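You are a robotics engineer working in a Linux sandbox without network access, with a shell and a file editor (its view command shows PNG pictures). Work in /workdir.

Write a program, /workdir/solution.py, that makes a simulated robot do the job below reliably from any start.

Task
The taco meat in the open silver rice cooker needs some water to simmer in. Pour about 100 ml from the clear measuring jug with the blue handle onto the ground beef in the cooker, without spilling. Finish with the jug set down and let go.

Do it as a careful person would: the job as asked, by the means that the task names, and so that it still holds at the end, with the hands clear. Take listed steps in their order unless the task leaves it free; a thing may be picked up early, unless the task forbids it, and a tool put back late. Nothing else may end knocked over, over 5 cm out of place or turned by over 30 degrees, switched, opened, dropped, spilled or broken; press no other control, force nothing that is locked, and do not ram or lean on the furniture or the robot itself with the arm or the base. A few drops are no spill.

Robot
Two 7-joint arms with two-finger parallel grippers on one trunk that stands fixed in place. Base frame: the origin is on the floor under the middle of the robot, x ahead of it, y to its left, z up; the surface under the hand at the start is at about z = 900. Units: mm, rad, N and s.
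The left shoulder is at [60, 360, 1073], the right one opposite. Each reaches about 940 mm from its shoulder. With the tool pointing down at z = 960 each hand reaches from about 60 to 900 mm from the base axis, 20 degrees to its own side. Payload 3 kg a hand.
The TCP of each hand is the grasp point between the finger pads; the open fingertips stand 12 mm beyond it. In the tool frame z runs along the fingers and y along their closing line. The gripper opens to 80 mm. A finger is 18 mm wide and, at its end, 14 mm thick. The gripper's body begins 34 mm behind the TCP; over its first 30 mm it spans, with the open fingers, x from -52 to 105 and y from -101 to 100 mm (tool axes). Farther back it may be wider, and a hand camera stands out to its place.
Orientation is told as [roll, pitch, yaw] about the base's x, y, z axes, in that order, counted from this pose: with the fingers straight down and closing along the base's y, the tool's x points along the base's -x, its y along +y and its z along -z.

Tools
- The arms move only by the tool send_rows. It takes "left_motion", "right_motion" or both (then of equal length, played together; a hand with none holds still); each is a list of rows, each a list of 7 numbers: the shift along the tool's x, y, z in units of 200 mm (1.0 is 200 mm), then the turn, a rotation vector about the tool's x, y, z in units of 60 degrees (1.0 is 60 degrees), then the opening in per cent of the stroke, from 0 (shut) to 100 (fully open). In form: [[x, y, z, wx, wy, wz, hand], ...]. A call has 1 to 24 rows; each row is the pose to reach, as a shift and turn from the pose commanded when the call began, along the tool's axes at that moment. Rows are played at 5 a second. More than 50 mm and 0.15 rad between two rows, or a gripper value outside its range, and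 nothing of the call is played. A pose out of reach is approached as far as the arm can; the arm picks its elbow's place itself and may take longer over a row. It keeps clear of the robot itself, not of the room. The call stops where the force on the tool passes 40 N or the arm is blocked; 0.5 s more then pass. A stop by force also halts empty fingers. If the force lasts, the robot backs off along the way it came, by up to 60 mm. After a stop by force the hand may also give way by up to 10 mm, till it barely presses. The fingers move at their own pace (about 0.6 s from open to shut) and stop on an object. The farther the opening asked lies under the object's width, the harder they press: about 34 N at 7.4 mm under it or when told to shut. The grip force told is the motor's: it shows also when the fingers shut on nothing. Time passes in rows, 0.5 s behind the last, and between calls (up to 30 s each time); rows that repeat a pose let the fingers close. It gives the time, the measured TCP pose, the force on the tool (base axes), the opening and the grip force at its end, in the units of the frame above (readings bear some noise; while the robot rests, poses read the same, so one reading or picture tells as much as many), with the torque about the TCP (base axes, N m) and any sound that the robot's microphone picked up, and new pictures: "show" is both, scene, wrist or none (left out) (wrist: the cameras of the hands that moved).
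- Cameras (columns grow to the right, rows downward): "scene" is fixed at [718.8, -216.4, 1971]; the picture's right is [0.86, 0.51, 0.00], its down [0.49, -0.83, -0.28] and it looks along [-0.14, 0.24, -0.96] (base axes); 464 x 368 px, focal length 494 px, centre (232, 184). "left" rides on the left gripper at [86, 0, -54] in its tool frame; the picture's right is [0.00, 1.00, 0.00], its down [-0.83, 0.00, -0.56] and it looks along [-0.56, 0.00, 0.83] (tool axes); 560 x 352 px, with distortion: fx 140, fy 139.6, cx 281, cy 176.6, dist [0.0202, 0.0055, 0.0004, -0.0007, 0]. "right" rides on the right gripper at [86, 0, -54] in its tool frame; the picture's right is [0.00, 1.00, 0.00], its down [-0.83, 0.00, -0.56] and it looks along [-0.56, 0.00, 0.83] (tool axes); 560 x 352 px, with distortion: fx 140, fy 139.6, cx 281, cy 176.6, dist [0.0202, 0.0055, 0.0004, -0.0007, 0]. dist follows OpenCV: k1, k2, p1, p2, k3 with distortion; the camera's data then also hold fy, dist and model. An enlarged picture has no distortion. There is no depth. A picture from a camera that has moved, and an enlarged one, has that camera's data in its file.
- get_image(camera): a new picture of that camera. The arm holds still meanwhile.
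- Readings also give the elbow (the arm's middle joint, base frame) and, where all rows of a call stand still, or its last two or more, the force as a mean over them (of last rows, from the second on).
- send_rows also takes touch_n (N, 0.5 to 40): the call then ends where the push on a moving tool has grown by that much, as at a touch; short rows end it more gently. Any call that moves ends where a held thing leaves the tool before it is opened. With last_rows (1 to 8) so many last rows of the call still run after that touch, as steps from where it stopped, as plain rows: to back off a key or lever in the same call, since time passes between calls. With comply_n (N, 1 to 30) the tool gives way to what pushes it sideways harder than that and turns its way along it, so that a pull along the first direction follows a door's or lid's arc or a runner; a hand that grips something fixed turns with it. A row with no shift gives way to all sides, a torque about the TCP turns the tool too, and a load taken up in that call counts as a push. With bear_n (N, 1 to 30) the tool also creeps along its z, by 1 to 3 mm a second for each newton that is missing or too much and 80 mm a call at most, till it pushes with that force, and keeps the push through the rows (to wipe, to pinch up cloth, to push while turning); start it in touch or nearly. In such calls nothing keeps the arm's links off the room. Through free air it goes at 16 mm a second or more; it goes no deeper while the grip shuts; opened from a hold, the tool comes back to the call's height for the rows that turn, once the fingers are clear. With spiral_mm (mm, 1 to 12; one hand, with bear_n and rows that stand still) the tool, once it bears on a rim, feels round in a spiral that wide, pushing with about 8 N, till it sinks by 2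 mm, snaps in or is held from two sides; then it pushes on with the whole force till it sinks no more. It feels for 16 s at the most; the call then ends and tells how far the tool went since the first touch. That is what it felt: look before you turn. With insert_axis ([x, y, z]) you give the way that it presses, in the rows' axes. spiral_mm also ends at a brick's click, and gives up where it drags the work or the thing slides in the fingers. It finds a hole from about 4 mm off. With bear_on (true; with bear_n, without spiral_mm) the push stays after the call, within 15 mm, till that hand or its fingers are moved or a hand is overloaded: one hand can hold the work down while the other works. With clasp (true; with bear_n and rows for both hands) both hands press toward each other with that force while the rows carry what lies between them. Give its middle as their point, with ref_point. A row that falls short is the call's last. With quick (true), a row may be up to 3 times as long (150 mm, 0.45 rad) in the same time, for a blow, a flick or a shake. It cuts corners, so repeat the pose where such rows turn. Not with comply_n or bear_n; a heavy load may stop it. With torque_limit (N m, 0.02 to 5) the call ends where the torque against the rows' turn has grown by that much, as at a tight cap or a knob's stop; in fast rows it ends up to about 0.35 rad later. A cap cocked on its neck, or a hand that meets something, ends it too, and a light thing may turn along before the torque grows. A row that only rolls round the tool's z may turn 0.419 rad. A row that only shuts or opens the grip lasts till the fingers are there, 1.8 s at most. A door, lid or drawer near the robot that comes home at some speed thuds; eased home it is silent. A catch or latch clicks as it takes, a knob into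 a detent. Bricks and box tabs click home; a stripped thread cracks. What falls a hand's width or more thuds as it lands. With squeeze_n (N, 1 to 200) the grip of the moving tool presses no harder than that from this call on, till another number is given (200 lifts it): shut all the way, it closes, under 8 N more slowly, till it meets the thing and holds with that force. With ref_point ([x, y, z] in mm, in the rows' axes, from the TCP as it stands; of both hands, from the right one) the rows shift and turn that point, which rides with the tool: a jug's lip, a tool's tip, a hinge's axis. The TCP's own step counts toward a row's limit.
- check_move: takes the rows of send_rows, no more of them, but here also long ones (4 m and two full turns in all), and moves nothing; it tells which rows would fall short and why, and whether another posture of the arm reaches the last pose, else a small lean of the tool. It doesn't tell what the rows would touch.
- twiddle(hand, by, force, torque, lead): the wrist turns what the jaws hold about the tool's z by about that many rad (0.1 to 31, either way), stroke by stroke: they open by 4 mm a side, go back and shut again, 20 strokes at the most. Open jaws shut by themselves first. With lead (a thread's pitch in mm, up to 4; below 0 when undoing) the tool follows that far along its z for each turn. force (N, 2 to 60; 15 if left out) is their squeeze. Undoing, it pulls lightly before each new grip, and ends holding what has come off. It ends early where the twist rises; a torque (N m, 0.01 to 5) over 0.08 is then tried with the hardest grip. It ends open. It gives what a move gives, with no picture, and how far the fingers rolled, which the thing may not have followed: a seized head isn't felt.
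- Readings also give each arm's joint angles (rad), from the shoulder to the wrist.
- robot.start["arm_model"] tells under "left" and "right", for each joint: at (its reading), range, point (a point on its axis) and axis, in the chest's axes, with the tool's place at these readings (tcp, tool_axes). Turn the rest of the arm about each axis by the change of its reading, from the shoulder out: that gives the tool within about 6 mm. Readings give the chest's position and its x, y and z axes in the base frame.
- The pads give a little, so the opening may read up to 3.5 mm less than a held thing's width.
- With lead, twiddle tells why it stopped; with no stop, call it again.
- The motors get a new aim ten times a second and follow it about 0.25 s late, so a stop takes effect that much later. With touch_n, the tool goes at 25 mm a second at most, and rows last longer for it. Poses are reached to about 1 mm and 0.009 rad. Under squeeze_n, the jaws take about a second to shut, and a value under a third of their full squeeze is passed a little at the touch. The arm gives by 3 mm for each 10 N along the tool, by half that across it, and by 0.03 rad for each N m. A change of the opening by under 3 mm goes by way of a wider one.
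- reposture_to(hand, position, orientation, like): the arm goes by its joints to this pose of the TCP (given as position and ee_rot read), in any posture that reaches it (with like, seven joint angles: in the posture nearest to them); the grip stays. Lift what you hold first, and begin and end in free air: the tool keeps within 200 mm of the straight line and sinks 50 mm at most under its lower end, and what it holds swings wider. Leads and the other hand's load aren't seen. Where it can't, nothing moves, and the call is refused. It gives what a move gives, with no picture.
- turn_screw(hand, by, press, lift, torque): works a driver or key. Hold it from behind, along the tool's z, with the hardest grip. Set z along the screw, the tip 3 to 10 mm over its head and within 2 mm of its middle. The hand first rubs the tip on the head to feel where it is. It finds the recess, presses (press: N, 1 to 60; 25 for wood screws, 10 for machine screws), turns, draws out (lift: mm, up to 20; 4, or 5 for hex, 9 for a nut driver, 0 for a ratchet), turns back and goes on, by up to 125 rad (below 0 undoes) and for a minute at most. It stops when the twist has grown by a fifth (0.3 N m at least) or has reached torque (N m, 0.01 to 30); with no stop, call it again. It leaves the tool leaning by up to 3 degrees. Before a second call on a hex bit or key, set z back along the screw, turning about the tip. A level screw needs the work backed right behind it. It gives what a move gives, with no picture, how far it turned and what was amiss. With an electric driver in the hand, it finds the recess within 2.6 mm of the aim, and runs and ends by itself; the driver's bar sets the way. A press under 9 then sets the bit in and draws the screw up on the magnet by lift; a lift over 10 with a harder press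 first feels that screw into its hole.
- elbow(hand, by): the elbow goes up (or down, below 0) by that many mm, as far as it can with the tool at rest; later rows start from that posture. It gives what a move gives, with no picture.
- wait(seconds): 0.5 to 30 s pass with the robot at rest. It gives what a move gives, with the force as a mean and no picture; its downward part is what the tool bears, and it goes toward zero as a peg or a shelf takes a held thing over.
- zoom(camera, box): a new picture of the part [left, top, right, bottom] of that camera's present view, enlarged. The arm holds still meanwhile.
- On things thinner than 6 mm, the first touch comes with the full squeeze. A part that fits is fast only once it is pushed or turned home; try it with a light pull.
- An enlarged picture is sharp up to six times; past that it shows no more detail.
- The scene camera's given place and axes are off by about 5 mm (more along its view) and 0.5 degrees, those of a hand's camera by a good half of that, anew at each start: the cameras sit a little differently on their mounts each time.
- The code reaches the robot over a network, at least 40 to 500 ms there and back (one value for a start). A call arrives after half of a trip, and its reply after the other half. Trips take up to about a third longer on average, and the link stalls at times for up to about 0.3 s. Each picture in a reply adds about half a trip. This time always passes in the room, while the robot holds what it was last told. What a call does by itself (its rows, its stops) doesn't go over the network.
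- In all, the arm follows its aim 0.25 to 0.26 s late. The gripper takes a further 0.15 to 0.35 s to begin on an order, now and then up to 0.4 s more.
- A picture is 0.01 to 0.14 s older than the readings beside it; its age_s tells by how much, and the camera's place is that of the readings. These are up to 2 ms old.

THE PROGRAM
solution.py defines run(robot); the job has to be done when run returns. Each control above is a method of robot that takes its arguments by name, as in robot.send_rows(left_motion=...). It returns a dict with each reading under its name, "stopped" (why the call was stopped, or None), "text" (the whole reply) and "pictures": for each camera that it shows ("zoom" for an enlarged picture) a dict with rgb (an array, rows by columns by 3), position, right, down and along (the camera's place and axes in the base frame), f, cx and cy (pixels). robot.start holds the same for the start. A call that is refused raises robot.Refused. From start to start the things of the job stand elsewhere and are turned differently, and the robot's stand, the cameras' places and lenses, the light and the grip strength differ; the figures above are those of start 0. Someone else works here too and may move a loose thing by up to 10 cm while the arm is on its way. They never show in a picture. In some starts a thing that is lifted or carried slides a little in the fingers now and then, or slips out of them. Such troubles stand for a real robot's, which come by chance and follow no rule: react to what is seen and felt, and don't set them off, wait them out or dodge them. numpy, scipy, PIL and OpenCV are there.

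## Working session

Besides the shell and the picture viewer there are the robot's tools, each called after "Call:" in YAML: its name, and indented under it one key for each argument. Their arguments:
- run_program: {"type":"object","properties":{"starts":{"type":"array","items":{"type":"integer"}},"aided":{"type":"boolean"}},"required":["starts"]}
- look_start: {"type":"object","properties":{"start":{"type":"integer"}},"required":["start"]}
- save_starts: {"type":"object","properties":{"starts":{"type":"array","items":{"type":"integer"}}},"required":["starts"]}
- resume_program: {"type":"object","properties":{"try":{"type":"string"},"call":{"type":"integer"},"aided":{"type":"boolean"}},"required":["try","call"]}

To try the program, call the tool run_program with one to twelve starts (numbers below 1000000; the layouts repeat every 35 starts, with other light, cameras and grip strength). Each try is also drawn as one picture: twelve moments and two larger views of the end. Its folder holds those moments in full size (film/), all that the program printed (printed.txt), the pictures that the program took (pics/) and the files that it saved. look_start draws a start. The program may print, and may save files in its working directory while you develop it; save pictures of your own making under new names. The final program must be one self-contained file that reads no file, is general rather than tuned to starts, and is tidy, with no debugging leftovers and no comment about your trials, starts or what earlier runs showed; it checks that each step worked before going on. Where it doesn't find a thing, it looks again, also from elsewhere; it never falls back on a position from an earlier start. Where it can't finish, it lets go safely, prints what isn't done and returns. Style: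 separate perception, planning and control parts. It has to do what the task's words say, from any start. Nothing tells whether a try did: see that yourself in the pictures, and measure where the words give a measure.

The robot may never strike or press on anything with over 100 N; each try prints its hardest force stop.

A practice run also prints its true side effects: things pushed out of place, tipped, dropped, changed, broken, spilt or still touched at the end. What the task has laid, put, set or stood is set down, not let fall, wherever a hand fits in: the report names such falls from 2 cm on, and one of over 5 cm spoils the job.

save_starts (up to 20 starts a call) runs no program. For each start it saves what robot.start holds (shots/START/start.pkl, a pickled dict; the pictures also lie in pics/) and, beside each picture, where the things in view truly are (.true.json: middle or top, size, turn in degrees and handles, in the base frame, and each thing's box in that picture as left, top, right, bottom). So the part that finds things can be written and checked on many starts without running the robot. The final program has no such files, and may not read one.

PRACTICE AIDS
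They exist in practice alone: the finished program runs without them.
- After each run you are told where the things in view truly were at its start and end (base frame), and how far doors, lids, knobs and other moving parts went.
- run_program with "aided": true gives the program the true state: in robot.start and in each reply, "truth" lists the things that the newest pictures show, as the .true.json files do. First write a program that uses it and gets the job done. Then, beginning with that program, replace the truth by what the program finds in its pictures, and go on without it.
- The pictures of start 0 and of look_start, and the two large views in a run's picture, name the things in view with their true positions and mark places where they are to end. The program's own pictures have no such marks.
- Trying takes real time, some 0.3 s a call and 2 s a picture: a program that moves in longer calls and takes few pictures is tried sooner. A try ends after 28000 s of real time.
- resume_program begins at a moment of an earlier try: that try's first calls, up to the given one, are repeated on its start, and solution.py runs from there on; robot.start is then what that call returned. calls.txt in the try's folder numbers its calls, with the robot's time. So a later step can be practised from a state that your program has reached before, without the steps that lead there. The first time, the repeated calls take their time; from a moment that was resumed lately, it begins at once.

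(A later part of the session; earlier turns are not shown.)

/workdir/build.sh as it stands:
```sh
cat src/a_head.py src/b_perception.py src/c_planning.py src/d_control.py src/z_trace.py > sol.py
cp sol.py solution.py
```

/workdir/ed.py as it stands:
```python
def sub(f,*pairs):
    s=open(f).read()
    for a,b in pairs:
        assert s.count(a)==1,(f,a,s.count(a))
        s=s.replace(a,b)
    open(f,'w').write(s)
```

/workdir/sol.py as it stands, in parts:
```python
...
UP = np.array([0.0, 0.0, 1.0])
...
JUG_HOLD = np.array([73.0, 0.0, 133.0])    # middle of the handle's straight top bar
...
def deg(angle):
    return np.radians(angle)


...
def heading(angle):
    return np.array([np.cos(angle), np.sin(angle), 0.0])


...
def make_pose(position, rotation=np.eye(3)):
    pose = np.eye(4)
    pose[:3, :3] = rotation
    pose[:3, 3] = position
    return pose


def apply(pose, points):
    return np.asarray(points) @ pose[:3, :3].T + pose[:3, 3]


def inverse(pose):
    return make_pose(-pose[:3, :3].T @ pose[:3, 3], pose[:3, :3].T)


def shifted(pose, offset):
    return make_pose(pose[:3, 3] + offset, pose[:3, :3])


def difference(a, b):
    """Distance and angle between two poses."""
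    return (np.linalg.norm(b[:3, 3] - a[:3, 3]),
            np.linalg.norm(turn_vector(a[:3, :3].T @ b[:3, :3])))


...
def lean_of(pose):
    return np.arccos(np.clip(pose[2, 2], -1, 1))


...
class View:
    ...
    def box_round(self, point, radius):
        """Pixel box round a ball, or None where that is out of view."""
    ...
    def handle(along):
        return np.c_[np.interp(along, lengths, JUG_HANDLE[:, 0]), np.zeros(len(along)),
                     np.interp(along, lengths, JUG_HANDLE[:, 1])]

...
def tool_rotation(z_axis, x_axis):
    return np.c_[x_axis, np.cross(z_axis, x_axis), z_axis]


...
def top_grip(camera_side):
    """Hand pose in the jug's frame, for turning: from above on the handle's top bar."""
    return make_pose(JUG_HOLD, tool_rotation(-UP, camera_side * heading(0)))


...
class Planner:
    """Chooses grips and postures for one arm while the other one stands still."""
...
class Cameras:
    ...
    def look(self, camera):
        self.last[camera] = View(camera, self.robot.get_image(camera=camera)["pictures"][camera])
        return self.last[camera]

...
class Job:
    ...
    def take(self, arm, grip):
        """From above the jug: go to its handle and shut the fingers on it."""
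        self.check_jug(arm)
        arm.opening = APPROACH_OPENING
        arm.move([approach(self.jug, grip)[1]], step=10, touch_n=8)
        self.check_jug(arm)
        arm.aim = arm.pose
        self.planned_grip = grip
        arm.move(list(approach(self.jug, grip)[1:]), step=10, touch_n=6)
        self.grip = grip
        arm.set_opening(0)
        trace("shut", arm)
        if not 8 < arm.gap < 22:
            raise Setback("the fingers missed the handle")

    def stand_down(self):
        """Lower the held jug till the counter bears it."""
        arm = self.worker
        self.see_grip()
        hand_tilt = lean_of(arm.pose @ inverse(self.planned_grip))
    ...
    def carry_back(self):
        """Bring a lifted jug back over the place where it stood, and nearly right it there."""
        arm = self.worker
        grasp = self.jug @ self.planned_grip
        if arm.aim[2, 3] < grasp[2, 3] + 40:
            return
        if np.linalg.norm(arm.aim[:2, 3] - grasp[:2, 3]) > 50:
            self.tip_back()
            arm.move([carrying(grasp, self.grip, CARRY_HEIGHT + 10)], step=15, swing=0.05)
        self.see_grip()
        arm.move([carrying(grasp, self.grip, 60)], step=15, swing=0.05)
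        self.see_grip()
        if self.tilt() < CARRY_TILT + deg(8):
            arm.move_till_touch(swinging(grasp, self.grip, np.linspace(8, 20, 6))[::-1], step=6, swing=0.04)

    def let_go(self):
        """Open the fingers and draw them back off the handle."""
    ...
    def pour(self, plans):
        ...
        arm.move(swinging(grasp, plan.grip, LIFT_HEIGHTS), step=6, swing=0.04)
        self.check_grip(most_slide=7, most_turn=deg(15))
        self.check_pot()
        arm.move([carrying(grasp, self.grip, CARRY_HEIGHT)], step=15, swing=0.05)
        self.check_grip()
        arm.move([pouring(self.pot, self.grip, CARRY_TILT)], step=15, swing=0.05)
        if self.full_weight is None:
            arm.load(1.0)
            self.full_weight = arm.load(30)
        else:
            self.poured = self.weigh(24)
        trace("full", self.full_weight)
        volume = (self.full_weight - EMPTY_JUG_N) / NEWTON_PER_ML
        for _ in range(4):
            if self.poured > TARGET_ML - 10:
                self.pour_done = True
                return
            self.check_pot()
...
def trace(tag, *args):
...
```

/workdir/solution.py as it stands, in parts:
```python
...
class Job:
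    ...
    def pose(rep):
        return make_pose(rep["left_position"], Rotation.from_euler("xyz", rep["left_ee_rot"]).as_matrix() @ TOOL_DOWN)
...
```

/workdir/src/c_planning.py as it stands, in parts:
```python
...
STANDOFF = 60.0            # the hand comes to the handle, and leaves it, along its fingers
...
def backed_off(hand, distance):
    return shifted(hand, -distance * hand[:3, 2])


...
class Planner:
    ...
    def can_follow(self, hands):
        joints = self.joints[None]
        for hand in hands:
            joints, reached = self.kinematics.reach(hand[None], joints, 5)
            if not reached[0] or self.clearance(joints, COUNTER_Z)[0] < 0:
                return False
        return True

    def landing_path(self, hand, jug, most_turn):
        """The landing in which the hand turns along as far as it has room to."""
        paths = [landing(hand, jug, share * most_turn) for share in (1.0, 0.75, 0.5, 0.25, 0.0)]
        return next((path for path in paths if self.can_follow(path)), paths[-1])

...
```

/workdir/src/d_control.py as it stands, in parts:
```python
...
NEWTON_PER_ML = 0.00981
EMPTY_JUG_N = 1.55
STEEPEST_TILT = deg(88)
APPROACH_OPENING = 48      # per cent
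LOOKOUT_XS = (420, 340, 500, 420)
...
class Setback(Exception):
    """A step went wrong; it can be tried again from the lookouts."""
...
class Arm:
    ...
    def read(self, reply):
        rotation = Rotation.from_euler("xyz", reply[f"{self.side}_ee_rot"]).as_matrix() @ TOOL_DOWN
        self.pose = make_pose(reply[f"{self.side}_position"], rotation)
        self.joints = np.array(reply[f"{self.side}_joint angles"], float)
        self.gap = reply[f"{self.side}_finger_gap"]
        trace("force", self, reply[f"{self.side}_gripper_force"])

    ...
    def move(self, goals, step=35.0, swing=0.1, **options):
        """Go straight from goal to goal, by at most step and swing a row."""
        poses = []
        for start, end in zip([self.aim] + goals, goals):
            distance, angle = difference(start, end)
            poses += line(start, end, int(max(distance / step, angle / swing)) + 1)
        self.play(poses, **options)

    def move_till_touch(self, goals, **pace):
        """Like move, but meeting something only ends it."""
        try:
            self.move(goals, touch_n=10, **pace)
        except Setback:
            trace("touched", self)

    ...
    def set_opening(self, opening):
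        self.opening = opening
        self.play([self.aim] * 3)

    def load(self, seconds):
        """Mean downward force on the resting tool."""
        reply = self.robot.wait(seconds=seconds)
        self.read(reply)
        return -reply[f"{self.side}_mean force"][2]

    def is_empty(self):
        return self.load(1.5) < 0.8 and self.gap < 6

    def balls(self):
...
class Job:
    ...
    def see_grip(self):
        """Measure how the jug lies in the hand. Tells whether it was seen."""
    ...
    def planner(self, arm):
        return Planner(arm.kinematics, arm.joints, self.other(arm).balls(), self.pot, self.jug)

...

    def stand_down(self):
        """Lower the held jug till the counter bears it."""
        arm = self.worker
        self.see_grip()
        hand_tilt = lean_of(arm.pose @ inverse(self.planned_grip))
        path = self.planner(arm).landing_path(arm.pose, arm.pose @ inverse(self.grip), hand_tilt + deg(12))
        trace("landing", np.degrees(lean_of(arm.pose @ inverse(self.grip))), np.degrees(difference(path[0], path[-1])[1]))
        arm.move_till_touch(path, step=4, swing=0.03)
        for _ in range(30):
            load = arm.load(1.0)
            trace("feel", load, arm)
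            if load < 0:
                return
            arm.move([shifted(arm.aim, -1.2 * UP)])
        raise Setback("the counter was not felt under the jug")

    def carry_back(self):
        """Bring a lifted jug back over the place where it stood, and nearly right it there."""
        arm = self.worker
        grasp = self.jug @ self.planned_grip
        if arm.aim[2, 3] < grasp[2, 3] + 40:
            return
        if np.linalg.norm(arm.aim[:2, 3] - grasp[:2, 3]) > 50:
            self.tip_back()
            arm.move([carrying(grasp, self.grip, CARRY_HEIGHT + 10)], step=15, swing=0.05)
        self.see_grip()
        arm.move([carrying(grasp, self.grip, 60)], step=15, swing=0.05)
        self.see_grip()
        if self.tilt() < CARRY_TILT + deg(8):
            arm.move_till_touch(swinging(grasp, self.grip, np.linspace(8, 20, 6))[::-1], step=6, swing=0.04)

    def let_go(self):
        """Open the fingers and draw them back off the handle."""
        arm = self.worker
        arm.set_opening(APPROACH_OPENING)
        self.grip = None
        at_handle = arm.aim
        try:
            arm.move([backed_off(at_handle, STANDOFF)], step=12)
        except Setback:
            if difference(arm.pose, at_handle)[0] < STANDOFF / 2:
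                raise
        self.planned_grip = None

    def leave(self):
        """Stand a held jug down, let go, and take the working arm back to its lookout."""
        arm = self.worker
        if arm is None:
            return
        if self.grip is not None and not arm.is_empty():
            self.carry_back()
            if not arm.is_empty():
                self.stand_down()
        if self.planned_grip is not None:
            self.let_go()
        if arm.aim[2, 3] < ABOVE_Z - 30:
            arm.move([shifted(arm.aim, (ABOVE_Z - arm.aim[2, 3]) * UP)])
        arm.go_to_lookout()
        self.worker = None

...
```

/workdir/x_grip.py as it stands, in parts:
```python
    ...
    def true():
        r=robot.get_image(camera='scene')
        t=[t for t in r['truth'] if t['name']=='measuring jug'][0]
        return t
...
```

```bash
cd /workdir && cat > _e.py <<'EOF'
from ed import sub
sub('src/c_planning.py',
('''if self.can_follow(path)), paths[-1])''','''if self.can_follow(path + [backed_off(path[-1], STANDOFF)])), paths[-1])'''))
s=open('src/d_control.py').read()
a=s.index('    def stand_down(self):'); b=s.index('    def carry_back(self):')
s=s[:a]+'''    def stand_down(self):
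        """Lower the held jug till the counter bears it; a lean that is left goes once the fingers open."""
        arm = self.worker
        self.see_grip()
        hand_tilt = lean_of(arm.pose @ inverse(self.planned_grip))
        path = self.planner(arm).landing_path(arm.pose, arm.pose @ inverse(self.grip), hand_tilt + deg(20))
        trace("landing", np.degrees(lean_of(arm.pose @ inverse(self.grip))), np.degrees(difference(path[0], path[-1])[1]))
        arm.move_till_touch(path, step=4, swing=0.03)
        if not arm.sink_till(0.0, step=1.2):
            raise Setback("the counter was not felt under the jug")
        arm.set_opening(APPROACH_OPENING)
        self.grip = None
        handle_z = (self.jug @ self.planned_grip)[2, 3]
        if arm.aim[2, 3] > handle_z + 3:
            arm.move_till_touch([shifted(path[-1], (handle_z - path[-1][2, 3]) * UP)], step=4, swing=0.03)

'''+s[b:]
a=s.index('    def let_go(self):'); b=s.index('    def leave(self):')
s=s[:a]+'''    def let_go(self):
        """Draw the open fingers off the handle. They must then rise without the jug."""
        arm = self.worker
        arm.set_opening(APPROACH_OPENING)
        self.grip = None
        for _ in range(3):
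            arm.sink_till(FELT_N, step=4)
            arm.move_till_touch([backed_off(arm.aim, STANDOFF)], step=12)
            arm.move([shifted(arm.aim, 30 * UP)], step=6)
            if arm.load(1.5) < FELT_N:
                self.planned_grip = None
                return
        arm.sink_till(FELT_N, step=4)
        raise Setback("the jug clings to the fingers")

'''+s[b:]
open('src/d_control.py','w').write(s)
sub('src/d_control.py',
('''    def is_empty(self):
        return self.load(1.5) < 0.8 and self.gap < 6
''','''    def sink_till(self, load, step):
        """Go down in steps till the tool bears less than a load. Tells whether it came to that."""
        for _ in range(int(40 / step)):
            now = self.load(1.0)
            trace("feel", now, self)
            if now < load:
                return True
            self.move([shifted(self.aim, -step * UP)])
        return False

    def is_empty(self):
        return self.load(1.5) < FELT_N and self.gap < 6
'''),
('''EMPTY_JUG_N = 1.55
''','''EMPTY_JUG_N = 1.55
FELT_N = 0.8               # the least load that stands out from the noise
'''))
EOF
python3 _e.py && rm _e.py && sh build.sh && grep -h "SETBACK" runs/0{1,2}*/trace.txt | cut -d' ' -f3- | cut -c1-80 | sort | uniq -c | sort -rn | head -20; grep -h "check_jug" runs/0{1,2}*/trace.txt | sed 's/.*hd [0-9.]* //' | awk '{print int($1)}' | sort -n | uniq -c
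```

```text
     11 SETBACK the left arm: a move fell short 
      5 SETBACK the left arm: stopped in row 9 (left hand): the force on the tool passed
      4 SETBACK the right arm: stopped in row 1 (right hand): the held thing left the to
      4 SETBACK the left arm: stopped in row 3 (left hand): the held thing left the tool
      3 SETBACK the left arm: stopped in row 6 (left hand): the held thing left the tool
      3 SETBACK the left arm: stopped in row 1 (left hand): the held thing left the tool
      2 SETBACK the right arm: stopped in row 9 (right hand): the arm was blocked (forea
      2 SETBACK the right arm: stopped in row 12 (right hand): the held thing left the t
      2 SETBACK the left arm: stopped in row 10 (left hand): the force on the tool passe
      2 SETBACK the jug has slid in the fingers 
      2 SETBACK the fingers missed the handle 
      1 SETBACK the right arm: stopped in row 8 (right hand): the held thing left the to
      1 SETBACK the right arm: stopped in row 4 (right hand): the held thing left the to
      1 SETBACK the right arm: stopped in row 3 (right hand): the held thing left the to
      1 SETBACK the right arm: stopped in row 2 (right hand): the arm was blocked; the c
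      1 SETBACK the right arm: stopped in row 19 (right hand): the held thing left the t
      1 SETBACK the right arm: stopped in row 1 (right hand): the arm was blocked; the c
      1 SETBACK the left arm: stopped in row 8 (left hand): the held thing left the tool
      1 SETBACK the left arm: stopped in row 4 (left hand): the held thing left the tool
      1 SETBACK the left arm: stopped in row 22 (left hand): the held thing left the too
    133 0
     59 1
     44 2
     16 3
      3 4
      4 5
      1 6
```

Call:
run_program:
  starts: [24,59,94,129,44,79,114,41,76,49,53,63]
  aided: true

```text
start 24: the program ran to its end; ended at 296 s after 151 calls; force stops 0; side effects: none; picture: runs/028_start24/film.png
truly, at the start (base frame, mm): measuring jug middle [452.0, -179.0, 973.0], turned -39.0 degrees; inner pot middle [825.0, -32.0, 998.0], turned -125.0 degrees; lid release button middle [735.0, 30.0, 1028.0], slid to -0.0 (shut 0.0, open 4.0); black air fryer plug middle [590.0, -638.0, 1062.0], turned 180.0 degrees
truly, at the end (base frame, mm): measuring jug middle [456.0, 27.0, 973.0], turned 112.0 degrees; inner pot middle [825.0, -32.0, 998.0], turned -125.0 degrees
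truly, parts that move: lid release button slides from 0 (shut) to 4 (open) mm: -0 at the start, -0 to -0 on the way, -0 at the end; cook button slides from 0 (shut) to 2 (open) mm: -0 at the start, -0 to -0 on the way, -0 at the end; warm button slides from 0 (shut) to 2 (open) mm: -0 at the start, -0 to -0 on the way, -0 at the end; rice cooker lid turns from 0 (shut) to 91 (open) degrees: 91 at the start, 91 to 91 on the way, 91 at the end; orange air fryer timer dial turns from 0 (shut) to 240 (open) degrees: 0 at the start, 0 to 0 on the way, 0 at the end; orange air fryer heat dial turns from 0 (shut) to 240 (open) degrees: 0 at the start, 0 to 0 on the way, 0 at the end
Done: about 103 ml poured by weight; the jug stands on the counter.

start 59: the program ran to its end; ended at 325 s after 156 calls; force stops 0; side effects: none; picture: runs/028_start59/film.png
truly, at the start (base frame, mm): measuring jug middle [452.0, -179.0, 973.0], turned -39.0 degrees; inner pot middle [825.0, -32.0, 998.0], turned -124.0 degrees
truly, at the end (base frame, mm): measuring jug middle [478.0, -20.0, 973.0], turned 107.0 degrees; inner pot middle [825.0, -32.0, 998.0], turned -124.0 degrees
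truly, parts that move: lid release button slides from 0 (shut) to 4 (open) mm: -0 at the start, -0 to -0 on the way, -0 at the end; cook button slides from 0 (shut) to 2 (open) mm: -0 at the start, -0 to -0 on the way, -0 at the end; warm button slides from 0 (shut) to 2 (open) mm: -0 at the start, -0 to -0 on the way, -0 at the end; rice cooker lid turns from 0 (shut) to 91 (open) degrees: 91 at the start, 91 to 91 on the way, 91 at the end; orange air fryer timer dial turns from 0 (shut) to 240 (open) degrees: 0 at the start, 0 to 0 on the way, 0 at the end; orange air fryer heat dial turns from 0 (shut) to 240 (open) degrees: 0 at the start, 0 to 0 on the way, 0 at the end
Done: about 100 ml poured by weight; the jug stands on the counter.

start 94: the program ran to its end; ended at 335 s after 169 calls; force stops 0; side effects: none; picture: runs/028_start94/film.png
truly, at the start (base frame, mm): measuring jug middle [452.0, -179.0, 973.0], turned -39.0 degrees; inner pot middle [825.0, -32.0, 998.0], turned -125.0 degrees; black air fryer plug middle [590.0, -638.0, 1062.0], turned 180.0 degrees; black air fryer heat dial middle [961.0, -418.0, 1149.0], turned to 0.0 degrees (shut 0.0, open 240.0); cooking spoon middle [705.0, -365.0, 915.0], turned 68.0 degrees; black air fryer timer dial middle [961.0, -518.0, 1149.0], turned to 0.0 degrees (shut 0.0, open 240.0)
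truly, at the end (base frame, mm): measuring jug middle [473.0, -7.0, 973.0], turned 114.0 degrees; inner pot middle [825.0, -32.0, 998.0], turned -125.0 degrees
truly, parts that move: black air fryer heat dial turns from 0 (shut) to 240 (open) degrees: 0 at the start, 0 to 0 on the way, 0 at the end; black air fryer timer dial turns from 0 (shut) to 240 (open) degrees: 0 at the start, 0 to 0 on the way, 0 at the end; lid release button slides from 0 (shut) to 4 (open) mm: -0 at the start, -0 to -0 on the way, -0 at the end; cook button slides from 0 (shut) to 2 (open) mm: -0 at the start, -0 to -0 on the way, -0 at the end; warm button slides from 0 (shut) to 2 (open) mm: -0 at the start, -0 to -0 on the way, -0 at the end; rice cooker lid turns from 0 (shut) to 91 (open) degrees: 91 at the start, 91 to 91 on the way, 91 at the end; orange air fryer timer dial turns from 0 (shut) to 240 (open) degrees: 0 at the start, 0 to 0 on the way, 0 at the end; orange air fryer heat dial turns from 0 (shut) to 240 (open) degrees: 0 at the start, 0 to 0 on the way, 0 at the end
Done: about 108 ml poured by weight; the jug stands on the counter.

start 129: the program ran to its end; ended at 309 s after 156 calls; force stops 0; side effects: none; picture: runs/028_start129/film.png
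truly, at the start (base frame, mm): measuring jug middle [452.0, -179.0, 973.0], turned -39.0 degrees; inner pot middle [825.0, -32.0, 998.0], turned -124.0 degrees; lid release button middle [735.0, 30.0, 1028.0], slid to -0.0 (shut 0.0, open 4.0)
truly, at the end (base frame, mm): measuring jug middle [480.0, 6.0, 973.0], turned 110.0 degrees; inner pot middle [825.0, -32.0, 998.0], turned -124.0 degrees
truly, parts that move: lid release button slides from 0 (shut) to 4 (open) mm: -0 at the start, -0 to -0 on the way, -0 at the end; cook button slides from 0 (shut) to 2 (open) mm: -0 at the start, -0 to -0 on the way, -0 at the end; warm button slides from 0 (shut) to 2 (open) mm: -0 at the start, -0 to -0 on the way, -0 at the end; rice cooker lid turns from 0 (shut) to 91 (open) degrees: 91 at the start, 91 to 91 on the way, 91 at the end; orange air fryer timer dial turns from 0 (shut) to 240 (open) degrees: 0 at the start, 0 to 0 on the way, 0 at the end; orange air fryer heat dial turns from 0 (shut) to 240 (open) degrees: 0 at the start, 0 to 0 on the way, 0 at the end
Done: about 98 ml poured by weight; the jug stands on the counter.

start 44: the program ran to its end; ended at 287 s after 151 calls; force stops 0; side effects: none; picture: runs/028_start44/film.png
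truly, at the start (base frame, mm): measuring jug middle [406.0, 105.0, 973.0], turned 106.0 degrees; inner pot middle [825.0, -32.0, 998.0], turned -124.0 degrees; orange air fryer heat dial middle [924.0, 208.0, 1167.0], turned to 0.0 degrees (shut 0.0, open 240.0); small bowl middle [620.0, 445.0, 920.0], turned -90.0 degrees; lid release button middle [735.0, 30.0, 1028.0], slid to -0.0 (shut 0.0, open 4.0); potato wedge bag middle [758.0, 221.0, 920.0]; orange air fryer timer dial middle [953.0, 84.0, 1167.0], turned to 0.0 degrees (shut 0.0, open 240.0); rice cooker lid middle [935.0, -107.0, 1166.0], turned to 91.0 degrees (shut 0.0, open 91.0)
truly, at the end (base frame, mm): measuring jug middle [488.0, 101.0, 973.0], turned 117.0 degrees; inner pot middle [825.0, -32.0, 998.0], turned -124.0 degrees
truly, parts that move: orange air fryer heat dial turns from 0 (shut) to 240 (open) degrees: 0 at the start, 0 to 0 on the way, 0 at the end; lid release button slides from 0 (shut) to 4 (open) mm: -0 at the start, -0 to -0 on the way, -0 at the end; orange air fryer timer dial turns from 0 (shut) to 240 (open) degrees: 0 at the start, 0 to 0 on the way, 0 at the end; rice cooker lid turns from 0 (shut) to 91 (open) degrees: 91 at the start, 91 to 91 on the way, 91 at the end; cook button slides from 0 (shut) to 2 (open) mm: -0 at the start, -0 to -0 on the way, -0 at the end; warm button slides from 0 (shut) to 2 (open) mm: -0 at the start, -0 to -0 on the way, -0 at the end
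Done: about 94 ml poured by weight; the jug stands on the counter.

start 79: the program ran to its end; ended at 321 s after 162 calls; force stops 0; side effects: none; picture: runs/028_start79/film.png
truly, at the start (base frame, mm): measuring jug middle [406.0, 105.0, 973.0], turned 106.0 degrees; inner pot middle [825.0, -32.0, 998.0], turned -125.0 degrees; rice cooker lid middle [935.0, -108.0, 1166.0], turned to 91.0 degrees (shut 0.0, open 91.0)
truly, at the end (base frame, mm): measuring jug middle [498.0, 102.0, 973.0], turned 118.0 degrees; inner pot middle [825.0, -32.0, 998.0], turned -125.0 degrees
truly, parts that move: rice cooker lid turns from 0 (shut) to 91 (open) degrees: 91 at the start, 91 to 91 on the way, 91 at the end; lid release button slides from 0 (shut) to 4 (open) mm: -0 at the start, -0 to -0 on the way, -0 at the end; cook button slides from 0 (shut) to 2 (open) mm: -0 at the start, -0 to -0 on the way, -0 at the end; warm button slides from 0 (shut) to 2 (open) mm: -0 at the start, -0 to -0 on the way, -0 at the end; orange air fryer timer dial turns from 0 (shut) to 240 (open) degrees: 0 at the start, 0 to 0 on the way, 0 at the end; orange air fryer heat dial turns from 0 (shut) to 240 (open) degrees: 0 at the start, 0 to 0 on the way, 0 at the end
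Done: about 108 ml poured by weight; the jug stands on the counter.

start 114: the program ran to its end; ended at 302 s after 142 calls; force stops 0; side effects: none; picture: runs/028_start114/film.png
truly, at the start (base frame, mm): measuring jug middle [406.0, 105.0, 973.0], turned 106.0 degrees; inner pot middle [825.0, -32.0, 998.0], turned -125.0 degrees; lid release button middle [735.0, 30.0, 1028.0], slid to -0.0 (shut 0.0, open 4.0); rice cooker lid middle [935.0, -108.0, 1166.0], turned to 91.0 degrees (shut 0.0, open 91.0)
truly, at the end (base frame, mm): measuring jug middle [456.0, 132.0, 973.0], turned 111.0 degrees; inner pot middle [825.0, -32.0, 998.0], turned -125.0 degrees
truly, parts that move: lid release button slides from 0 (shut) to 4 (open) mm: -0 at the start, -0 to -0 on the way, -0 at the end; rice cooker lid turns from 0 (shut) to 91 (open) degrees: 91 at the start, 91 to 91 on the way, 91 at the end; orange air fryer heat dial turns from 0 (shut) to 240 (open) degrees: 0 at the start, 0 to 0 on the way, 0 at the end; cook button slides from 0 (shut) to 2 (open) mm: -0 at the start, -0 to -0 on the way, -0 at the end; warm button slides from 0 (shut) to 2 (open) mm: -0 at the start, -0 to -0 on the way, -0 at the end; orange air fryer timer dial turns from 0 (shut) to 240 (open) degrees: 0 at the start, 0 to 0 on the way, 0 at the end
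Done: about 101 ml poured by weight; the jug stands on the counter.

start 41: the program ran to its end; ended at 376 s after 163 calls; force stops 0; side effects: none; picture: runs/028_start41/film.png
truly, at the start (base frame, mm): measuring jug middle [348.0, 142.0, 973.0], turned 39.0 degrees; inner pot middle [775.0, 68.0, 998.0], turned -124.0 degrees; lid release button middle [685.0, 130.0, 1028.0], slid to -0.0 (shut 0.0, open 4.0); orange air fryer heat dial middle [874.0, 308.0, 1167.0], turned to 0.0 degrees (shut 0.0, open 240.0); orange air fryer timer dial middle [903.0, 184.0, 1167.0], turned to 0.0 degrees (shut 0.0, open 240.0)
truly, at the end (base frame, mm): measuring jug middle [485.0, 97.0, 973.0], turned 114.0 degrees; inner pot middle [775.0, 68.0, 998.0], turned -124.0 degrees; black air fryer plug middle [540.0, -538.0, 1062.0], turned -180.0 degrees
truly, parts that move: lid release button slides from 0 (shut) to 4 (open) mm: -0 at the start, -0 to -0 on the way, -0 at the end; orange air fryer heat dial turns from 0 (shut) to 240 (open) degrees: 0 at the start, 0 to 0 on the way, 0 at the end; orange air fryer timer dial turns from 0 (shut) to 240 (open) degrees: 0 at the start, 0 to 0 on the way, 0 at the end; cook button slides from 0 (shut) to 2 (open) mm: -0 at the start, -0 to -0 on the way, -0 at the end; rice cooker lid turns from 0 (shut) to 91 (open) degrees: 91 at the start, 91 to 91 on the way, 91 at the end; warm button slides from 0 (shut) to 2 (open) mm: -0 at the start, -0 to -0 on the way, -0 at the end
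Done: about 108 ml poured by weight; the jug stands on the counter.

start 76: the program ran to its end; ended at 365 s after 168 calls; force stops 0; side effects: none; picture: runs/028_start76/film.png
truly, at the start (base frame, mm): measuring jug middle [348.0, 142.0, 973.0], turned 39.0 degrees; inner pot middle [775.0, 68.0, 998.0], turned -124.0 degrees
truly, at the end (base frame, mm): measuring jug middle [491.0, 98.0, 973.0], turned 117.0 degrees; inner pot middle [775.0, 68.0, 998.0], turned -124.0 degrees; black air fryer plug middle [540.0, -538.0, 1062.0], turned -180.0 degrees
truly, parts that move: lid release button slides from 0 (shut) to 4 (open) mm: -0 at the start, -0 to -0 on the way, -0 at the end; orange air fryer timer dial turns from 0 (shut) to 240 (open) degrees: 0 at the start, 0 to 0 on the way, 0 at the end; rice cooker lid turns from 0 (shut) to 91 (open) degrees: 91 at the start, 91 to 91 on the way, 91 at the end; orange air fryer heat dial turns from 0 (shut) to 240 (open) degrees: 0 at the start, 0 to 0 on the way, 0 at the end; cook button slides from 0 (shut) to 2 (open) mm: -0 at the start, -0 to -0 on the way, -0 at the end; warm button slides from 0 (shut) to 2 (open) mm: -0 at the start, -0 to -0 on the way, -0 at the end
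Done: about 100 ml poured by weight; the jug stands on the counter.

start 49: the program ran to its end; ended at 286 s after 146 calls; force stops 0; side effects: none; picture: runs/028_start49/film.png
truly, at the start (base frame, mm): measuring jug middle [488.0, 36.0, 973.0], turned 10.0 degrees; inner pot middle [775.0, 18.0, 998.0], turned -124.0 degrees; lid release button middle [685.0, 80.0, 1028.0], slid to -0.0 (shut 0.0, open 4.0); orange air fryer heat dial middle [874.0, 258.0, 1167.0], turned to 0.0 degrees (shut 0.0, open 240.0); potato wedge bag middle [708.0, 271.0, 920.0]; orange air fryer timer dial middle [903.0, 134.0, 1167.0], turned to 0.0 degrees (shut 0.0, open 240.0)
truly, at the end (base frame, mm): measuring jug middle [478.0, 54.0, 973.0], turned 112.0 degrees; inner pot middle [775.0, 18.0, 998.0], turned -124.0 degrees
truly, parts that move: lid release button slides from 0 (shut) to 4 (open) mm: -0 at the start, -0 to -0 on the way, -0 at the end; orange air fryer heat dial turns from 0 (shut) to 240 (open) degrees: 0 at the start, 0 to 0 on the way, 0 at the end; orange air fryer timer dial turns from 0 (shut) to 240 (open) degrees: 0 at the start, 0 to 0 on the way, 0 at the end; rice cooker lid turns from 0 (shut) to 91 (open) degrees: 91 at the start, 91 to 91 on the way, 91 at the end; cook button slides from 0 (shut) to 2 (open) mm: -0 at the start, -0 to -0 on the way, -0 at the end; warm button slides from 0 (shut) to 2 (open) mm: -0 at the start, -0 to -0 on the way, -0 at the end
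Done: about 96 ml poured by weight; the jug stands on the counter.

start 53: the program ran to its end; ended at 304 s after 160 calls; force stops 0; side effects: none; picture: runs/028_start53/film.png
truly, at the start (base frame, mm): measuring jug middle [470.0, 153.0, 973.0], turned 122.0 degrees; inner pot middle [775.0, 68.0, 998.0], turned -125.0 degrees; orange air fryer heat dial middle [874.0, 308.0, 1167.0], turned to 0.0 degrees (shut 0.0, open 240.0); rice cooker lid middle [885.0, -8.0, 1166.0], turned to 91.0 degrees (shut 0.0, open 91.0); lid release button middle [685.0, 130.0, 1028.0], slid to -0.0 (shut 0.0, open 4.0); cooking spoon middle [655.0, -265.0, 915.0], turned 68.0 degrees
truly, at the end (base frame, mm): measuring jug middle [467.0, 103.0, 973.0], turned 110.0 degrees; inner pot middle [775.0, 68.0, 998.0], turned -125.0 degrees; black air fryer plug middle [540.0, -538.0, 1062.0], turned 180.0 degrees
truly, parts that move: orange air fryer heat dial turns from 0 (shut) to 240 (open) degrees: 0 at the start, 0 to 0 on the way, 0 at the end; rice cooker lid turns from 0 (shut) to 91 (open) degrees: 91 at the start, 91 to 91 on the way, 91 at the end; lid release button slides from 0 (shut) to 4 (open) mm: -0 at the start, -0 to -0 on the way, -0 at the end; cook button slides from 0 (shut) to 2 (open) mm: -0 at the start, -0 to -0 on the way, -0 at the end; orange air fryer timer dial turns from 0 (shut) to 240 (open) degrees: 0 at the start, 0 to 0 on the way, 0 at the end; warm button slides from 0 (shut) to 2 (open) mm: -0 at the start, -0 to -0 on the way, -0 at the end
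Done: about 104 ml poured by weight; the jug stands on the counter.

start 63: the program ran to its end; ended at 345 s after 177 calls; force stops 0; side effects: none; picture: runs/028_start63/film.png
truly, at the start (base frame, mm): measuring jug middle [467.0, -128.0, 973.0], turned -112.0 degrees; inner pot middle [825.0, 18.0, 998.0], turned -125.0 degrees; lid release button middle [735.0, 80.0, 1028.0], slid to -0.0 (shut 0.0, open 4.0); black air fryer plug middle [590.0, -588.0, 1062.0], turned 180.0 degrees
truly, at the end (base frame, mm): measuring jug middle [488.0, 24.0, 973.0], turned 158.0 degrees; inner pot middle [825.0, 18.0, 998.0], turned -125.0 degrees
truly, parts that move: lid release button slides from 0 (shut) to 4 (open) mm: -0 at the start, -0 to -0 on the way, -0 at the end; cook button slides from 0 (shut) to 2 (open) mm: -0 at the start, -0 to -0 on the way, -0 at the end; warm button slides from 0 (shut) to 2 (open) mm: -0 at the start, -0 to -0 on the way, -0 at the end; orange air fryer timer dial turns from 0 (shut) to 240 (open) degrees: 0 at the start, 0 to 0 on the way, 0 at the end; orange air fryer heat dial turns from 0 (shut) to 240 (open) degrees: 0 at the start, 0 to 0 on the way, 0 at the end; rice cooker lid turns from 0 (shut) to 91 (open) degrees: 91 at the start, 91 to 91 on the way, 91 at the end
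Done: about 97 ml poured by weight; the jug stands on the counter.
```

```bash
cd /workdir && python3 rep.py 028 | sed 's/rim0\.[0-9]*//g' && for d in runs/028_*; do echo $d $(grep -E "landing|touched" $d/trace.txt | awk '{ if ($3=="landing") printf " | L %s/%s",$4,$5; else if ($3=="touched") printf " T"; }') $(grep -c STOP $d/trace.txt); done
```

```text
24 turn-r158 gap11.9/31N G(66 0 145|0 -0 1) POUR gap13.3/31N G(74 2 134|-2 -3 0) G(84 5 131|-7 -20 13) W4.53 t61.9 t63.3 t64.1 => 103.18
41 turn-l81 gap12.2/39N G(68 1 145|0 -0 1) POUR gap12.1/39N G(74 4 134|-1 -1 0) W4.47 t61.9 t64.2 t65.6 G(74 3 134|-1 -1 1) t65.9 => 107.83
44 turn-l14 gap11.8/35N G(72 -1 129|0 -6 1) POUR gap13.2/35N G(73 4 135|-1 -2 1) W4.51 G(73 3 135|-3 -1 3) t61.1 G(73 2 134|-3 -1 3) t63.7 G(73 2 134|-3 -1 3) t65.0 => 94.35
49 turn-l110 gap12.3/29N G(69 1 128|0 -6 2) POUR gap14.5/29N G(74 1 133|-4 -5 1) W4.51 t60.9 t62.8 G(74 1 134|-6 -4 3) t63.9 => 96.39
53 turn-l-1 gap11.9/34N G(70 -2 128|-0 -5 -0) POUR gap14.7/34N G(74 2 134|-6 -6 2) W4.47 G(74 0 134|-12 -4 3) t60.8 t62.9 t63.9 t64.3 => 104.09
59 turn-r158 gap12.1/38N G(61 -0 145|0 6 1) POUR gap14.1/38N G(74 4 132|3 -5 8) W4.56 G(72 2 133|-8 -1 12) t59.7 G(72 2 133|-8 -1 12) t62.2 G(71 1 133|-8 -1 12) t63.6 G(72 1 132|-8 -1 12) t64.2 => 100.12
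63 turn-r-84 gap12.0/41N G(74 0 132|-0 -2 -1) POUR gap13.1/41N G(75 3 136|-2 -4 -0) W4.50 G(75 3 136|-4 -2 1) t60.4 G(75 1 136|-7 -2 2) t62.3 G(75 1 136|-7 -2 2) t63.8 G(75 2 136|-7 -1 2) t64.6 => 96.73
76 turn-l80 gap12.0/36N G(73 -1 133|0 -2 -0) POUR gap18.8/36N G(75 2 133|-1 -1 4) G(70 -0 134|-1 -2 4) W4.52 G(74 2 134|-1 -1 4) t61.9 G(76 3 134|-1 -1 4) t64.0 G(75 3 134|-1 -1 4) t65.1 G(75 3 134|-1 -0 4) t65.6 => 100.24
79 turn-l14 gap11.9/42N G(72 -2 130|0 -5 0) POUR gap12.6/42N G(75 2 135|-0 -2 0) W4.52 G(75 1 136|-0 -2 1) t61.7 G(74 1 135|-1 -2 1) t64.1 G(75 2 135|-1 -2 2) t65.4 G(75 2 135|-1 -2 2) t66.0 => 107.83
94 turn-r158 gap12.3/20N G(76 -2 135|-0 -4 1) POUR gap12.1/20N G(74 2 133|-1 -2 0) W4.51 G(74 1 132|-6 0 7) t59.3 t61.9 t63.1 t64.3 t64.6 => 108.39 G(74 2 133|1 -2 9) G(75 3 133|-7 -0 9)
114 turn-l14 gap12.1/24N G(68 -1 145|0 0 0) POUR gap13.3/24N G(77 2 134|-3 -5 5) G(85 3 131|-6 -23 10) W4.54 t61.4 t63.3 t64.3 => 101.48 G(84 2 130|-12 -22 9)
129 turn-r158 gap11.8/29N G(71 -0 132|0 -6 0) POUR gap14.1/29N G(74 2 131|-3 -4 1) W4.48 G(72 -1 130|-9 -2 3) t60.7 G(72 -0 130|-9 -2 3) t63.0 G(72 -0 129|-9 -2 3) t64.4 G(72 -0 130|-9 -2 4) t64.7 => 97.63 G(76 2 130|-14 -3 4)
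runs/028_start114 | L 0.21/0.21 | L 24.92/20.28 0
runs/028_start129 | L 5.62/5.62 | L 4.54/4.54 0
runs/028_start24 | L 0.57/0.57 | L 23.76/20.25 0
runs/028_start41 | L 0.92/0.92 | L 4.67/4.67 0
runs/028_start44 | L 5.55/5.55 | L 3.95/3.95 0
runs/028_start49 | L 6.30/6.30 | L 6.44/6.44 0
runs/028_start53 | L 5.08/5.08 | L 6.73/6.73 0
runs/028_start59 | L 5.38/5.38 | L 12.24/12.24 0
runs/028_start63 | L 2.26/2.26 | L 2.74/2.74 0
runs/028_start76 | L 2.53/2.53 | L 5.07/5.07 0
runs/028_start79 | L 5.07/5.07 | L 2.43/2.43 0
runs/028_start94 | L 4.38/4.38 | L 8.65/8.65 0
```

```bash
cd /workdir && cut -c1-250 runs/028_start76/trace.txt | sed -n 1,22p | grep -v feel; echo; cut -c1-250 runs/028_start59/trace.txt | sed -n 1,26p | grep -v "feel"; grep feel runs/028_start59/trace.txt | head -12 | cut -c1-70
```

```text
#5 t3.2 survey h[410.  189.1 988. ] ypr[39.5  0.   0. ] [ 773.58   68.39 1059.  ]  TRUE h[406.0, 190.0, 988.0] yaw 39.0 tilt 0 z [900.0, 1045.0]
#6 t9.8 turn left p[ 389.6  172.4 1209.6] q[ 0.17 -0.59  0.26  2.26  0.15  1.46 -2.08] gap 79.9/0N plan q[ 0.13 -0.6   0.29  2.26  0.16  1.46 -2.1 ] place [517.58  70.  ] swing 80 cam 1 
#9 t9.8 check_jug h[403.2 189.1 988. ] ypr[39.  0.  0.] rim 0.97 hd 0.58 7.36 0.01  TRUE h[406.0, 190.0, 988.0] yaw 39.0 tilt 0 z [900.0, 1045.0]
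#13 t16.6 check_jug h[403.4 189.4 988. ] ypr[39. -0.  0.] rim 0.90 hd 0.55 0.35 0.00  TRUE h[406.0, 190.0, 988.0] yaw 39.0 tilt 0 z [900.0, 1045.0]
#15 t23.2 shut left p[ 383.   173.6 1032.5] q[ 0.2  -0.52  0.32  2.67  0.19  0.97 -2.09] gap 12.0/36N 
#22 t35.5 see_grip h[467.3 158.6 998.5] ypr[119.9  -2.5  -0.5] rim 0.96 hd 0.86 G [ 73.25  -0.74 133.03] inhand ypr [ 0.41 -2.48 -0.24] gap 12.00  TRUE h[467.0, 161.0, 999.0] yaw 119.0 tilt 3 z [904.0, 1057.0]
#22 t35.5 landing 2.53 2.53 
#49 t76.5 survey h[467.  167.2 988. ] ypr[120.4  -0.   -0. ] [ 773.5    68.33 1059.  ]  TRUE h[466.0, 167.0, 988.0] yaw 119.0 tilt 0 z [900.0, 1045.0]
#50 t81.5 pour left p[ 419.7  127.6 1209.9] q[ 0.21 -0.79  0.59  2.69 -1.39  0.79  0.48] gap 38.0/0N plan q[ 0.21 -0.79  0.58  2.69 -1.39  0.79  0.47] place None swing 0 cam 1 
#53 t81.5 check_jug h[468.5 163.5 988. ] ypr[119.9  -0.   -0. ] rim 1.00 hd 0.94 4.20 0.01  TRUE h[466.0, 167.0, 988.0] yaw 119.0 tilt 0 z [900.0, 1045.0]
#57 t90.6 check_jug h[469.2 162.9 988. ] ypr[119.9  -0.   -0. ] rim 0.97 hd 1.00 0.93 0.00  TRUE h[466.0, 167.0, 988.0] yaw 119.0 tilt 0 z [900.0, 1045.0]
#59 t97.3 shut left p[ 479.1  140.6 1036.3] q[-0.1  -0.27  0.9   2.69 -1.85  1.04  1.1 ] gap 18.8/36N 
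#63 t101.3 see_grip h[ 467.2  181.7 1059. ] ypr[121.7 -27.1 -12. ] rim 1.00 hd 0.68 G [ 74.53   1.9  132.72] inhand ypr [-1.35 -1.43  3.61] gap 12.10  TRUE h[465.0, 184.0, 1060.0] yaw 121.0 tilt 30 z [899.0, 1124.0]

#5 t3.7 survey h[ 509.2 -225.1  988. ] ypr[-37.7   0.   -0. ] [ 821.69  -24.93 1059.  ]  TRUE h[511.0, -226.0, 988.0] yaw -39.0 tilt 0 z [900.0, 1045.0]
#6 t9.1 turn right p[ 489.2 -209.1 1210. ] q[ 0.08 -0.34  0.22  2.07  0.07  1.41  0.93] gap 80.0/0N plan q[ 0.1  -0.34  0.2   2.07  0.07  1.41  0.94] place [520. -30.] swing 158 cam -1 
#9 t9.1 check_jug h[ 510.9 -225.3  988. ] ypr[-37.7   0.   -0. ] rim 0.99 hd 1.00 1.74 0.00  TRUE h[511.0, -226.0, 988.0] yaw -39.0 tilt 0 z [900.0, 1045.0]
#13 t15.1 check_jug h[ 511.1 -226.4  988. ] ypr[-38.6   0.   -0. ] rim 0.95 hd 0.80 1.09 0.01  TRUE h[511.0, -226.0, 988.0] yaw -39.0 tilt 0 z [900.0, 1045.0]
#15 t20.8 shut right p[ 491.4 -210.  1032.9] q[ 0.08 -0.23  0.24  2.43  0.07  0.94  0.95] gap 12.1/38N 
#23 t35.0 see_grip h[469.5  62.4 981.9] ypr[119.1   5.4   0.4] rim 0.61 hd 0.86 G [ 61.05  -0.04 145.26] inhand ypr [0.22 5.53 0.95] gap 11.80  TRUE h[471.0, 61.0, 988.0] yaw 119.0 tilt 0 z [900.0, 1045.0]
#23 t35.0 landing 5.38 5.38 
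#37 t57.4 survey h[481.5  56.  988. ] ypr[115.5  -0.    0. ] [ 823.21  -21.89 1059.  ]  TRUE h[485.0, 54.0, 988.0] yaw 115.0 tilt 0 z [900.0, 1045.0]
#38 t61.6 pour left p[ 431.1   19.8 1209.7] q[ 0.1  -0.55  0.83  2.45 -1.39  0.89  0.53] gap 79.8/0N plan q[ 0.11 -0.55  0.82  2.45 -1.39  0.88  0.53] place None swing 0 cam 1 
#41 t61.6 check_jug h[483.3  57.  988. ] ypr[115.4  -0.   -0. ] rim 1.00 hd 0.96 1.83 0.00  TRUE h[485.0, 54.0, 988.0] yaw 115.0 tilt 0 z [900.0, 1045.0]
#45 t69.7 check_jug h[483.4  57.1 988. ] ypr[115.5  -0.   -0. ] rim 0.97 hd 1.00 0.29 0.00  TRUE h[485.0, 54.0, 988.0] yaw 115.0 tilt 0 z [900.0, 1045.0]
#47 t75.5 shut left p[ 491.4   33.4 1033. ] q[-0.16  0.08  1.12  2.47 -1.9   1.29  0.98] gap 14.1/38N 
#51 t79.5 see_grip h[ 477.3   74.5 1061.6] ypr[123.3 -29.3 -10.6] rim 1.00 hd 0.91 G [ 74.23   3.72 131.77] inhand ypr [ 3.22 -4.58  7.88] gap 12.90  TRUE h[478.0, 72.0, 1059.0] yaw 123.0 tilt 31 z [897.0, 1122.0]
#53 t79.5 pot [ 822.35  -26.12 1059.  ] 
#57 t83.8 see_grip h[ 478.4   74.3 1240.3] ypr[123.  -28.6 -10. ] rim 1.00 hd 0.94 G [ 73.69   3.58 131.71] inhand ypr [ 2.96 -4.51  8.15] gap 12.90  TRUE h[480.0, 72.0, 1238.0] yaw 123.0 tilt 30 z [1077.0, 1300.0]
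#60 t121.2 full 4.56 
#62 t121.2 pot [ 822.48  -26.79 1059.  ] 
#65 t121.2 see_grip h[ 750.1  143.4 1235.1] ypr[124.3 -28.5 -10.3] rim 1.00 hd 0.61 G [ 73.72   4.01 132.52] inhand ypr [ 3.23 -4.4   7.65] gap 12.90  TRUE h[751.0, 141.0, 1233.0] yaw 124.0 tilt 30 z [1073.0, 1295.0]
#69 t126.8 see_grip h[ 755.2  103.9 1243.8] ypr[120.4 -59.  -10.5] rim 0.64 hd 0.90 G [ 71.83   2.27 132.88] inhand ypr [-7.5  -1.1  12.04] gap 12.40  TRUE h[756.0, 102.0, 1241.0] yaw 120.0 tilt 60 z [1056.0, 1282.0]
#69 t126.8 tilt 61.98 59.73 60.00 306.83 
#71 t135.3 weigh [11.21 16.31] 
#76 t153.5 weigh [13.25 16.31 18.35 18.35 12.23] 
#80 t154.6 see_grip h[ 766.5  106.7 1248.7] ypr[121.9 -61.7 -11.7] rim 0.62 hd 0.91 G [ 71.99   2.29 132.79] inhand ypr [-7.69 -1.08 12.13] gap 12.40  TRUE h[767.0, 105.0, 1246.0] yaw 121.0 tilt 62 z [1060.0, 1285.0]
#80 t154.6 tilt 62.24 62.26 67.85 309.38 
#25 t39.7 feel -2.65 right p[ 492.    22.5 1054. ] q[ 0.23  0.09  0.49
#29 t46.7 feel -0.00 right p[ 491.8   22.3 1033.2] q[ 0.23  0.12  0.49
#135 t295.1 feel 3.54 left p[ 462.5   29.2 1037.6] q[-0.09  0.21  1.16
#137 t297.6 feel 3.41 left p[ 462.3   29.4 1036.5] q[-0.08  0.22  1.16
#139 t300.1 feel 3.70 left p[ 462.4   29.5 1034.8] q[-0.08  0.23  1.15
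#141 t302.5 feel 3.51 left p[ 462.2   29.3 1034.1] q[-0.08  0.23  1.15
#143 t305.0 feel 3.41 left p[ 462.    28.8 1033. ] q[-0.07  0.24  1.15
#145 t307.5 feel -2.56 left p[ 461.7   28.9 1032.5] q[-0.07  0.24  1.1
#148 t312.9 feel 0.22 left p[ 461.7   29.  1032.5] q[-0.07  0.24  1.15
```

```bash
cd /workdir && cat > /tmp/mv.py <<'EOF'
import glob,re,json,numpy as np
n=0
for d in sorted(glob.glob('runs/0*_start*')):
    try: L=open(d+'/trace.txt').read().splitlines()
    except: continue
    s=int(d.split('start')[1])%35
    tj=json.load(open(glob.glob(f'shots/{s}/**/*scene.true.json',recursive=True)[0]))
    things=tj if isinstance(tj,list) else tj.get('things',tj)
    h=[t for t in things if t['name']=='measuring jug']
    if not h: continue
    h=np.array(h[0]['handles'][0])
    seq=[]
    for l in L:
        if ' shut ' in l: break
        m=re.search(r'TRUE h\[([^\]]*)\]',l)
        if m: seq.append(np.linalg.norm(np.array(eval(m.group(1)))-h))
    n+=1
    if seq and max(seq)>4: print(d,np.round(seq))
print(n)
EOF
python3 /tmp/mv.py; ls shots/3 shots/3/pics; cat runs/028_start76/printed.txt
```

```text
63
shots/3:
pics
start.pkl

shots/3/pics:
000_left.json
000_left.png
000_left.true.json
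000_right.json
000_right.png
000_right.true.json
000_scene.json
000_scene.png
000_scene.true.json
Done: about 100 ml poured by weight; the jug stands on the counter.
```

```bash
cd /workdir && cat > _e.py <<'EOF'
from ed import sub
sub('src/c_planning.py',
('''    return make_pose(JUG_HOLD, tool_rotation(-UP, camera_side * heading(0)))''',
 '''    return make_pose(JUG_HOLD - 3 * UP, tool_rotation(-UP, camera_side * heading(0)))'''))
sub('src/d_control.py',
('''        self.grip = grip
        arm.set_opening(0)
        trace("shut", arm)
        if not 8 < arm.gap < 22:
''','''        self.grip = grip
        arm.set_opening(0)
        trace("shut", arm)
        if arm.gap > 16:    # a finger has come down on the rim
            arm.set_opening(APPROACH_OPENING)
            arm.move([shifted(self.jug @ grip, 4 * self.jug[:3, 0])])
            arm.set_opening(0)
            trace("shut", arm)
        if not 8 < arm.gap < 22:
'''),
('''        arm = self.worker
        self.see_grip()
        hand_tilt =''','''        arm = self.worker
        hand_tilt ='''),
('''[::-1], step=6, swing=0.04)
''','''[::-1], step=6, swing=0.04)
            self.see_grip()
'''),
('''            self.full_weight = arm.load(30)
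''','''            self.full_weight = (arm.load(30) + arm.load(30)) / 2
'''))
EOF
python3 _e.py && rm _e.py && sh build.sh && cat > x_stress.py <<'EOF'

_lp = Planner.landing_path
Planner.landing_path = lambda self, hand, jug, most: _lp(self, hand, jug, deg(0.1) if hand[2, 2] > -0.7 else most)
_survey = Job.survey
def survey(self):
    _survey(self)
    self.n = getattr(self, "n", 0) + 1
    if self.n == 1:
        self.jug = shifted(self.jug, [40, -60, 0])
Job.survey = survey
def level(job, name):
    arm = job.left
    v = job.cameras.look("left")
    box = v.box_round(apply(job.jug, [25, 35, 40]), 55)
    if box:
        cv2.imwrite(name, np.asarray(job.robot.zoom(camera="left", box=box)["pictures"]["zoom"]["rgb"])[..., 2::-1])
_check = Job.check_jug
def check_jug(self, arm):
    _check(self, arm)
    if arm is self.left and arm.pose[2, 2] > -0.7 and arm.pose[2, 3] < 1100 and self.full_weight is None:
        level(self, "before.png")
Job.check_jug = check_jug
_let = Job.let_go
def let_go(self):
    _let(self)
    if self.pour_done:
        self.worker.move([shifted(self.worker.aim, -25 * UP)])
        level(self, "after.png")
Job.let_go = let_go
EOF
cat sol.py x_stress.py > solution.py
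```

```text
(no output)
```

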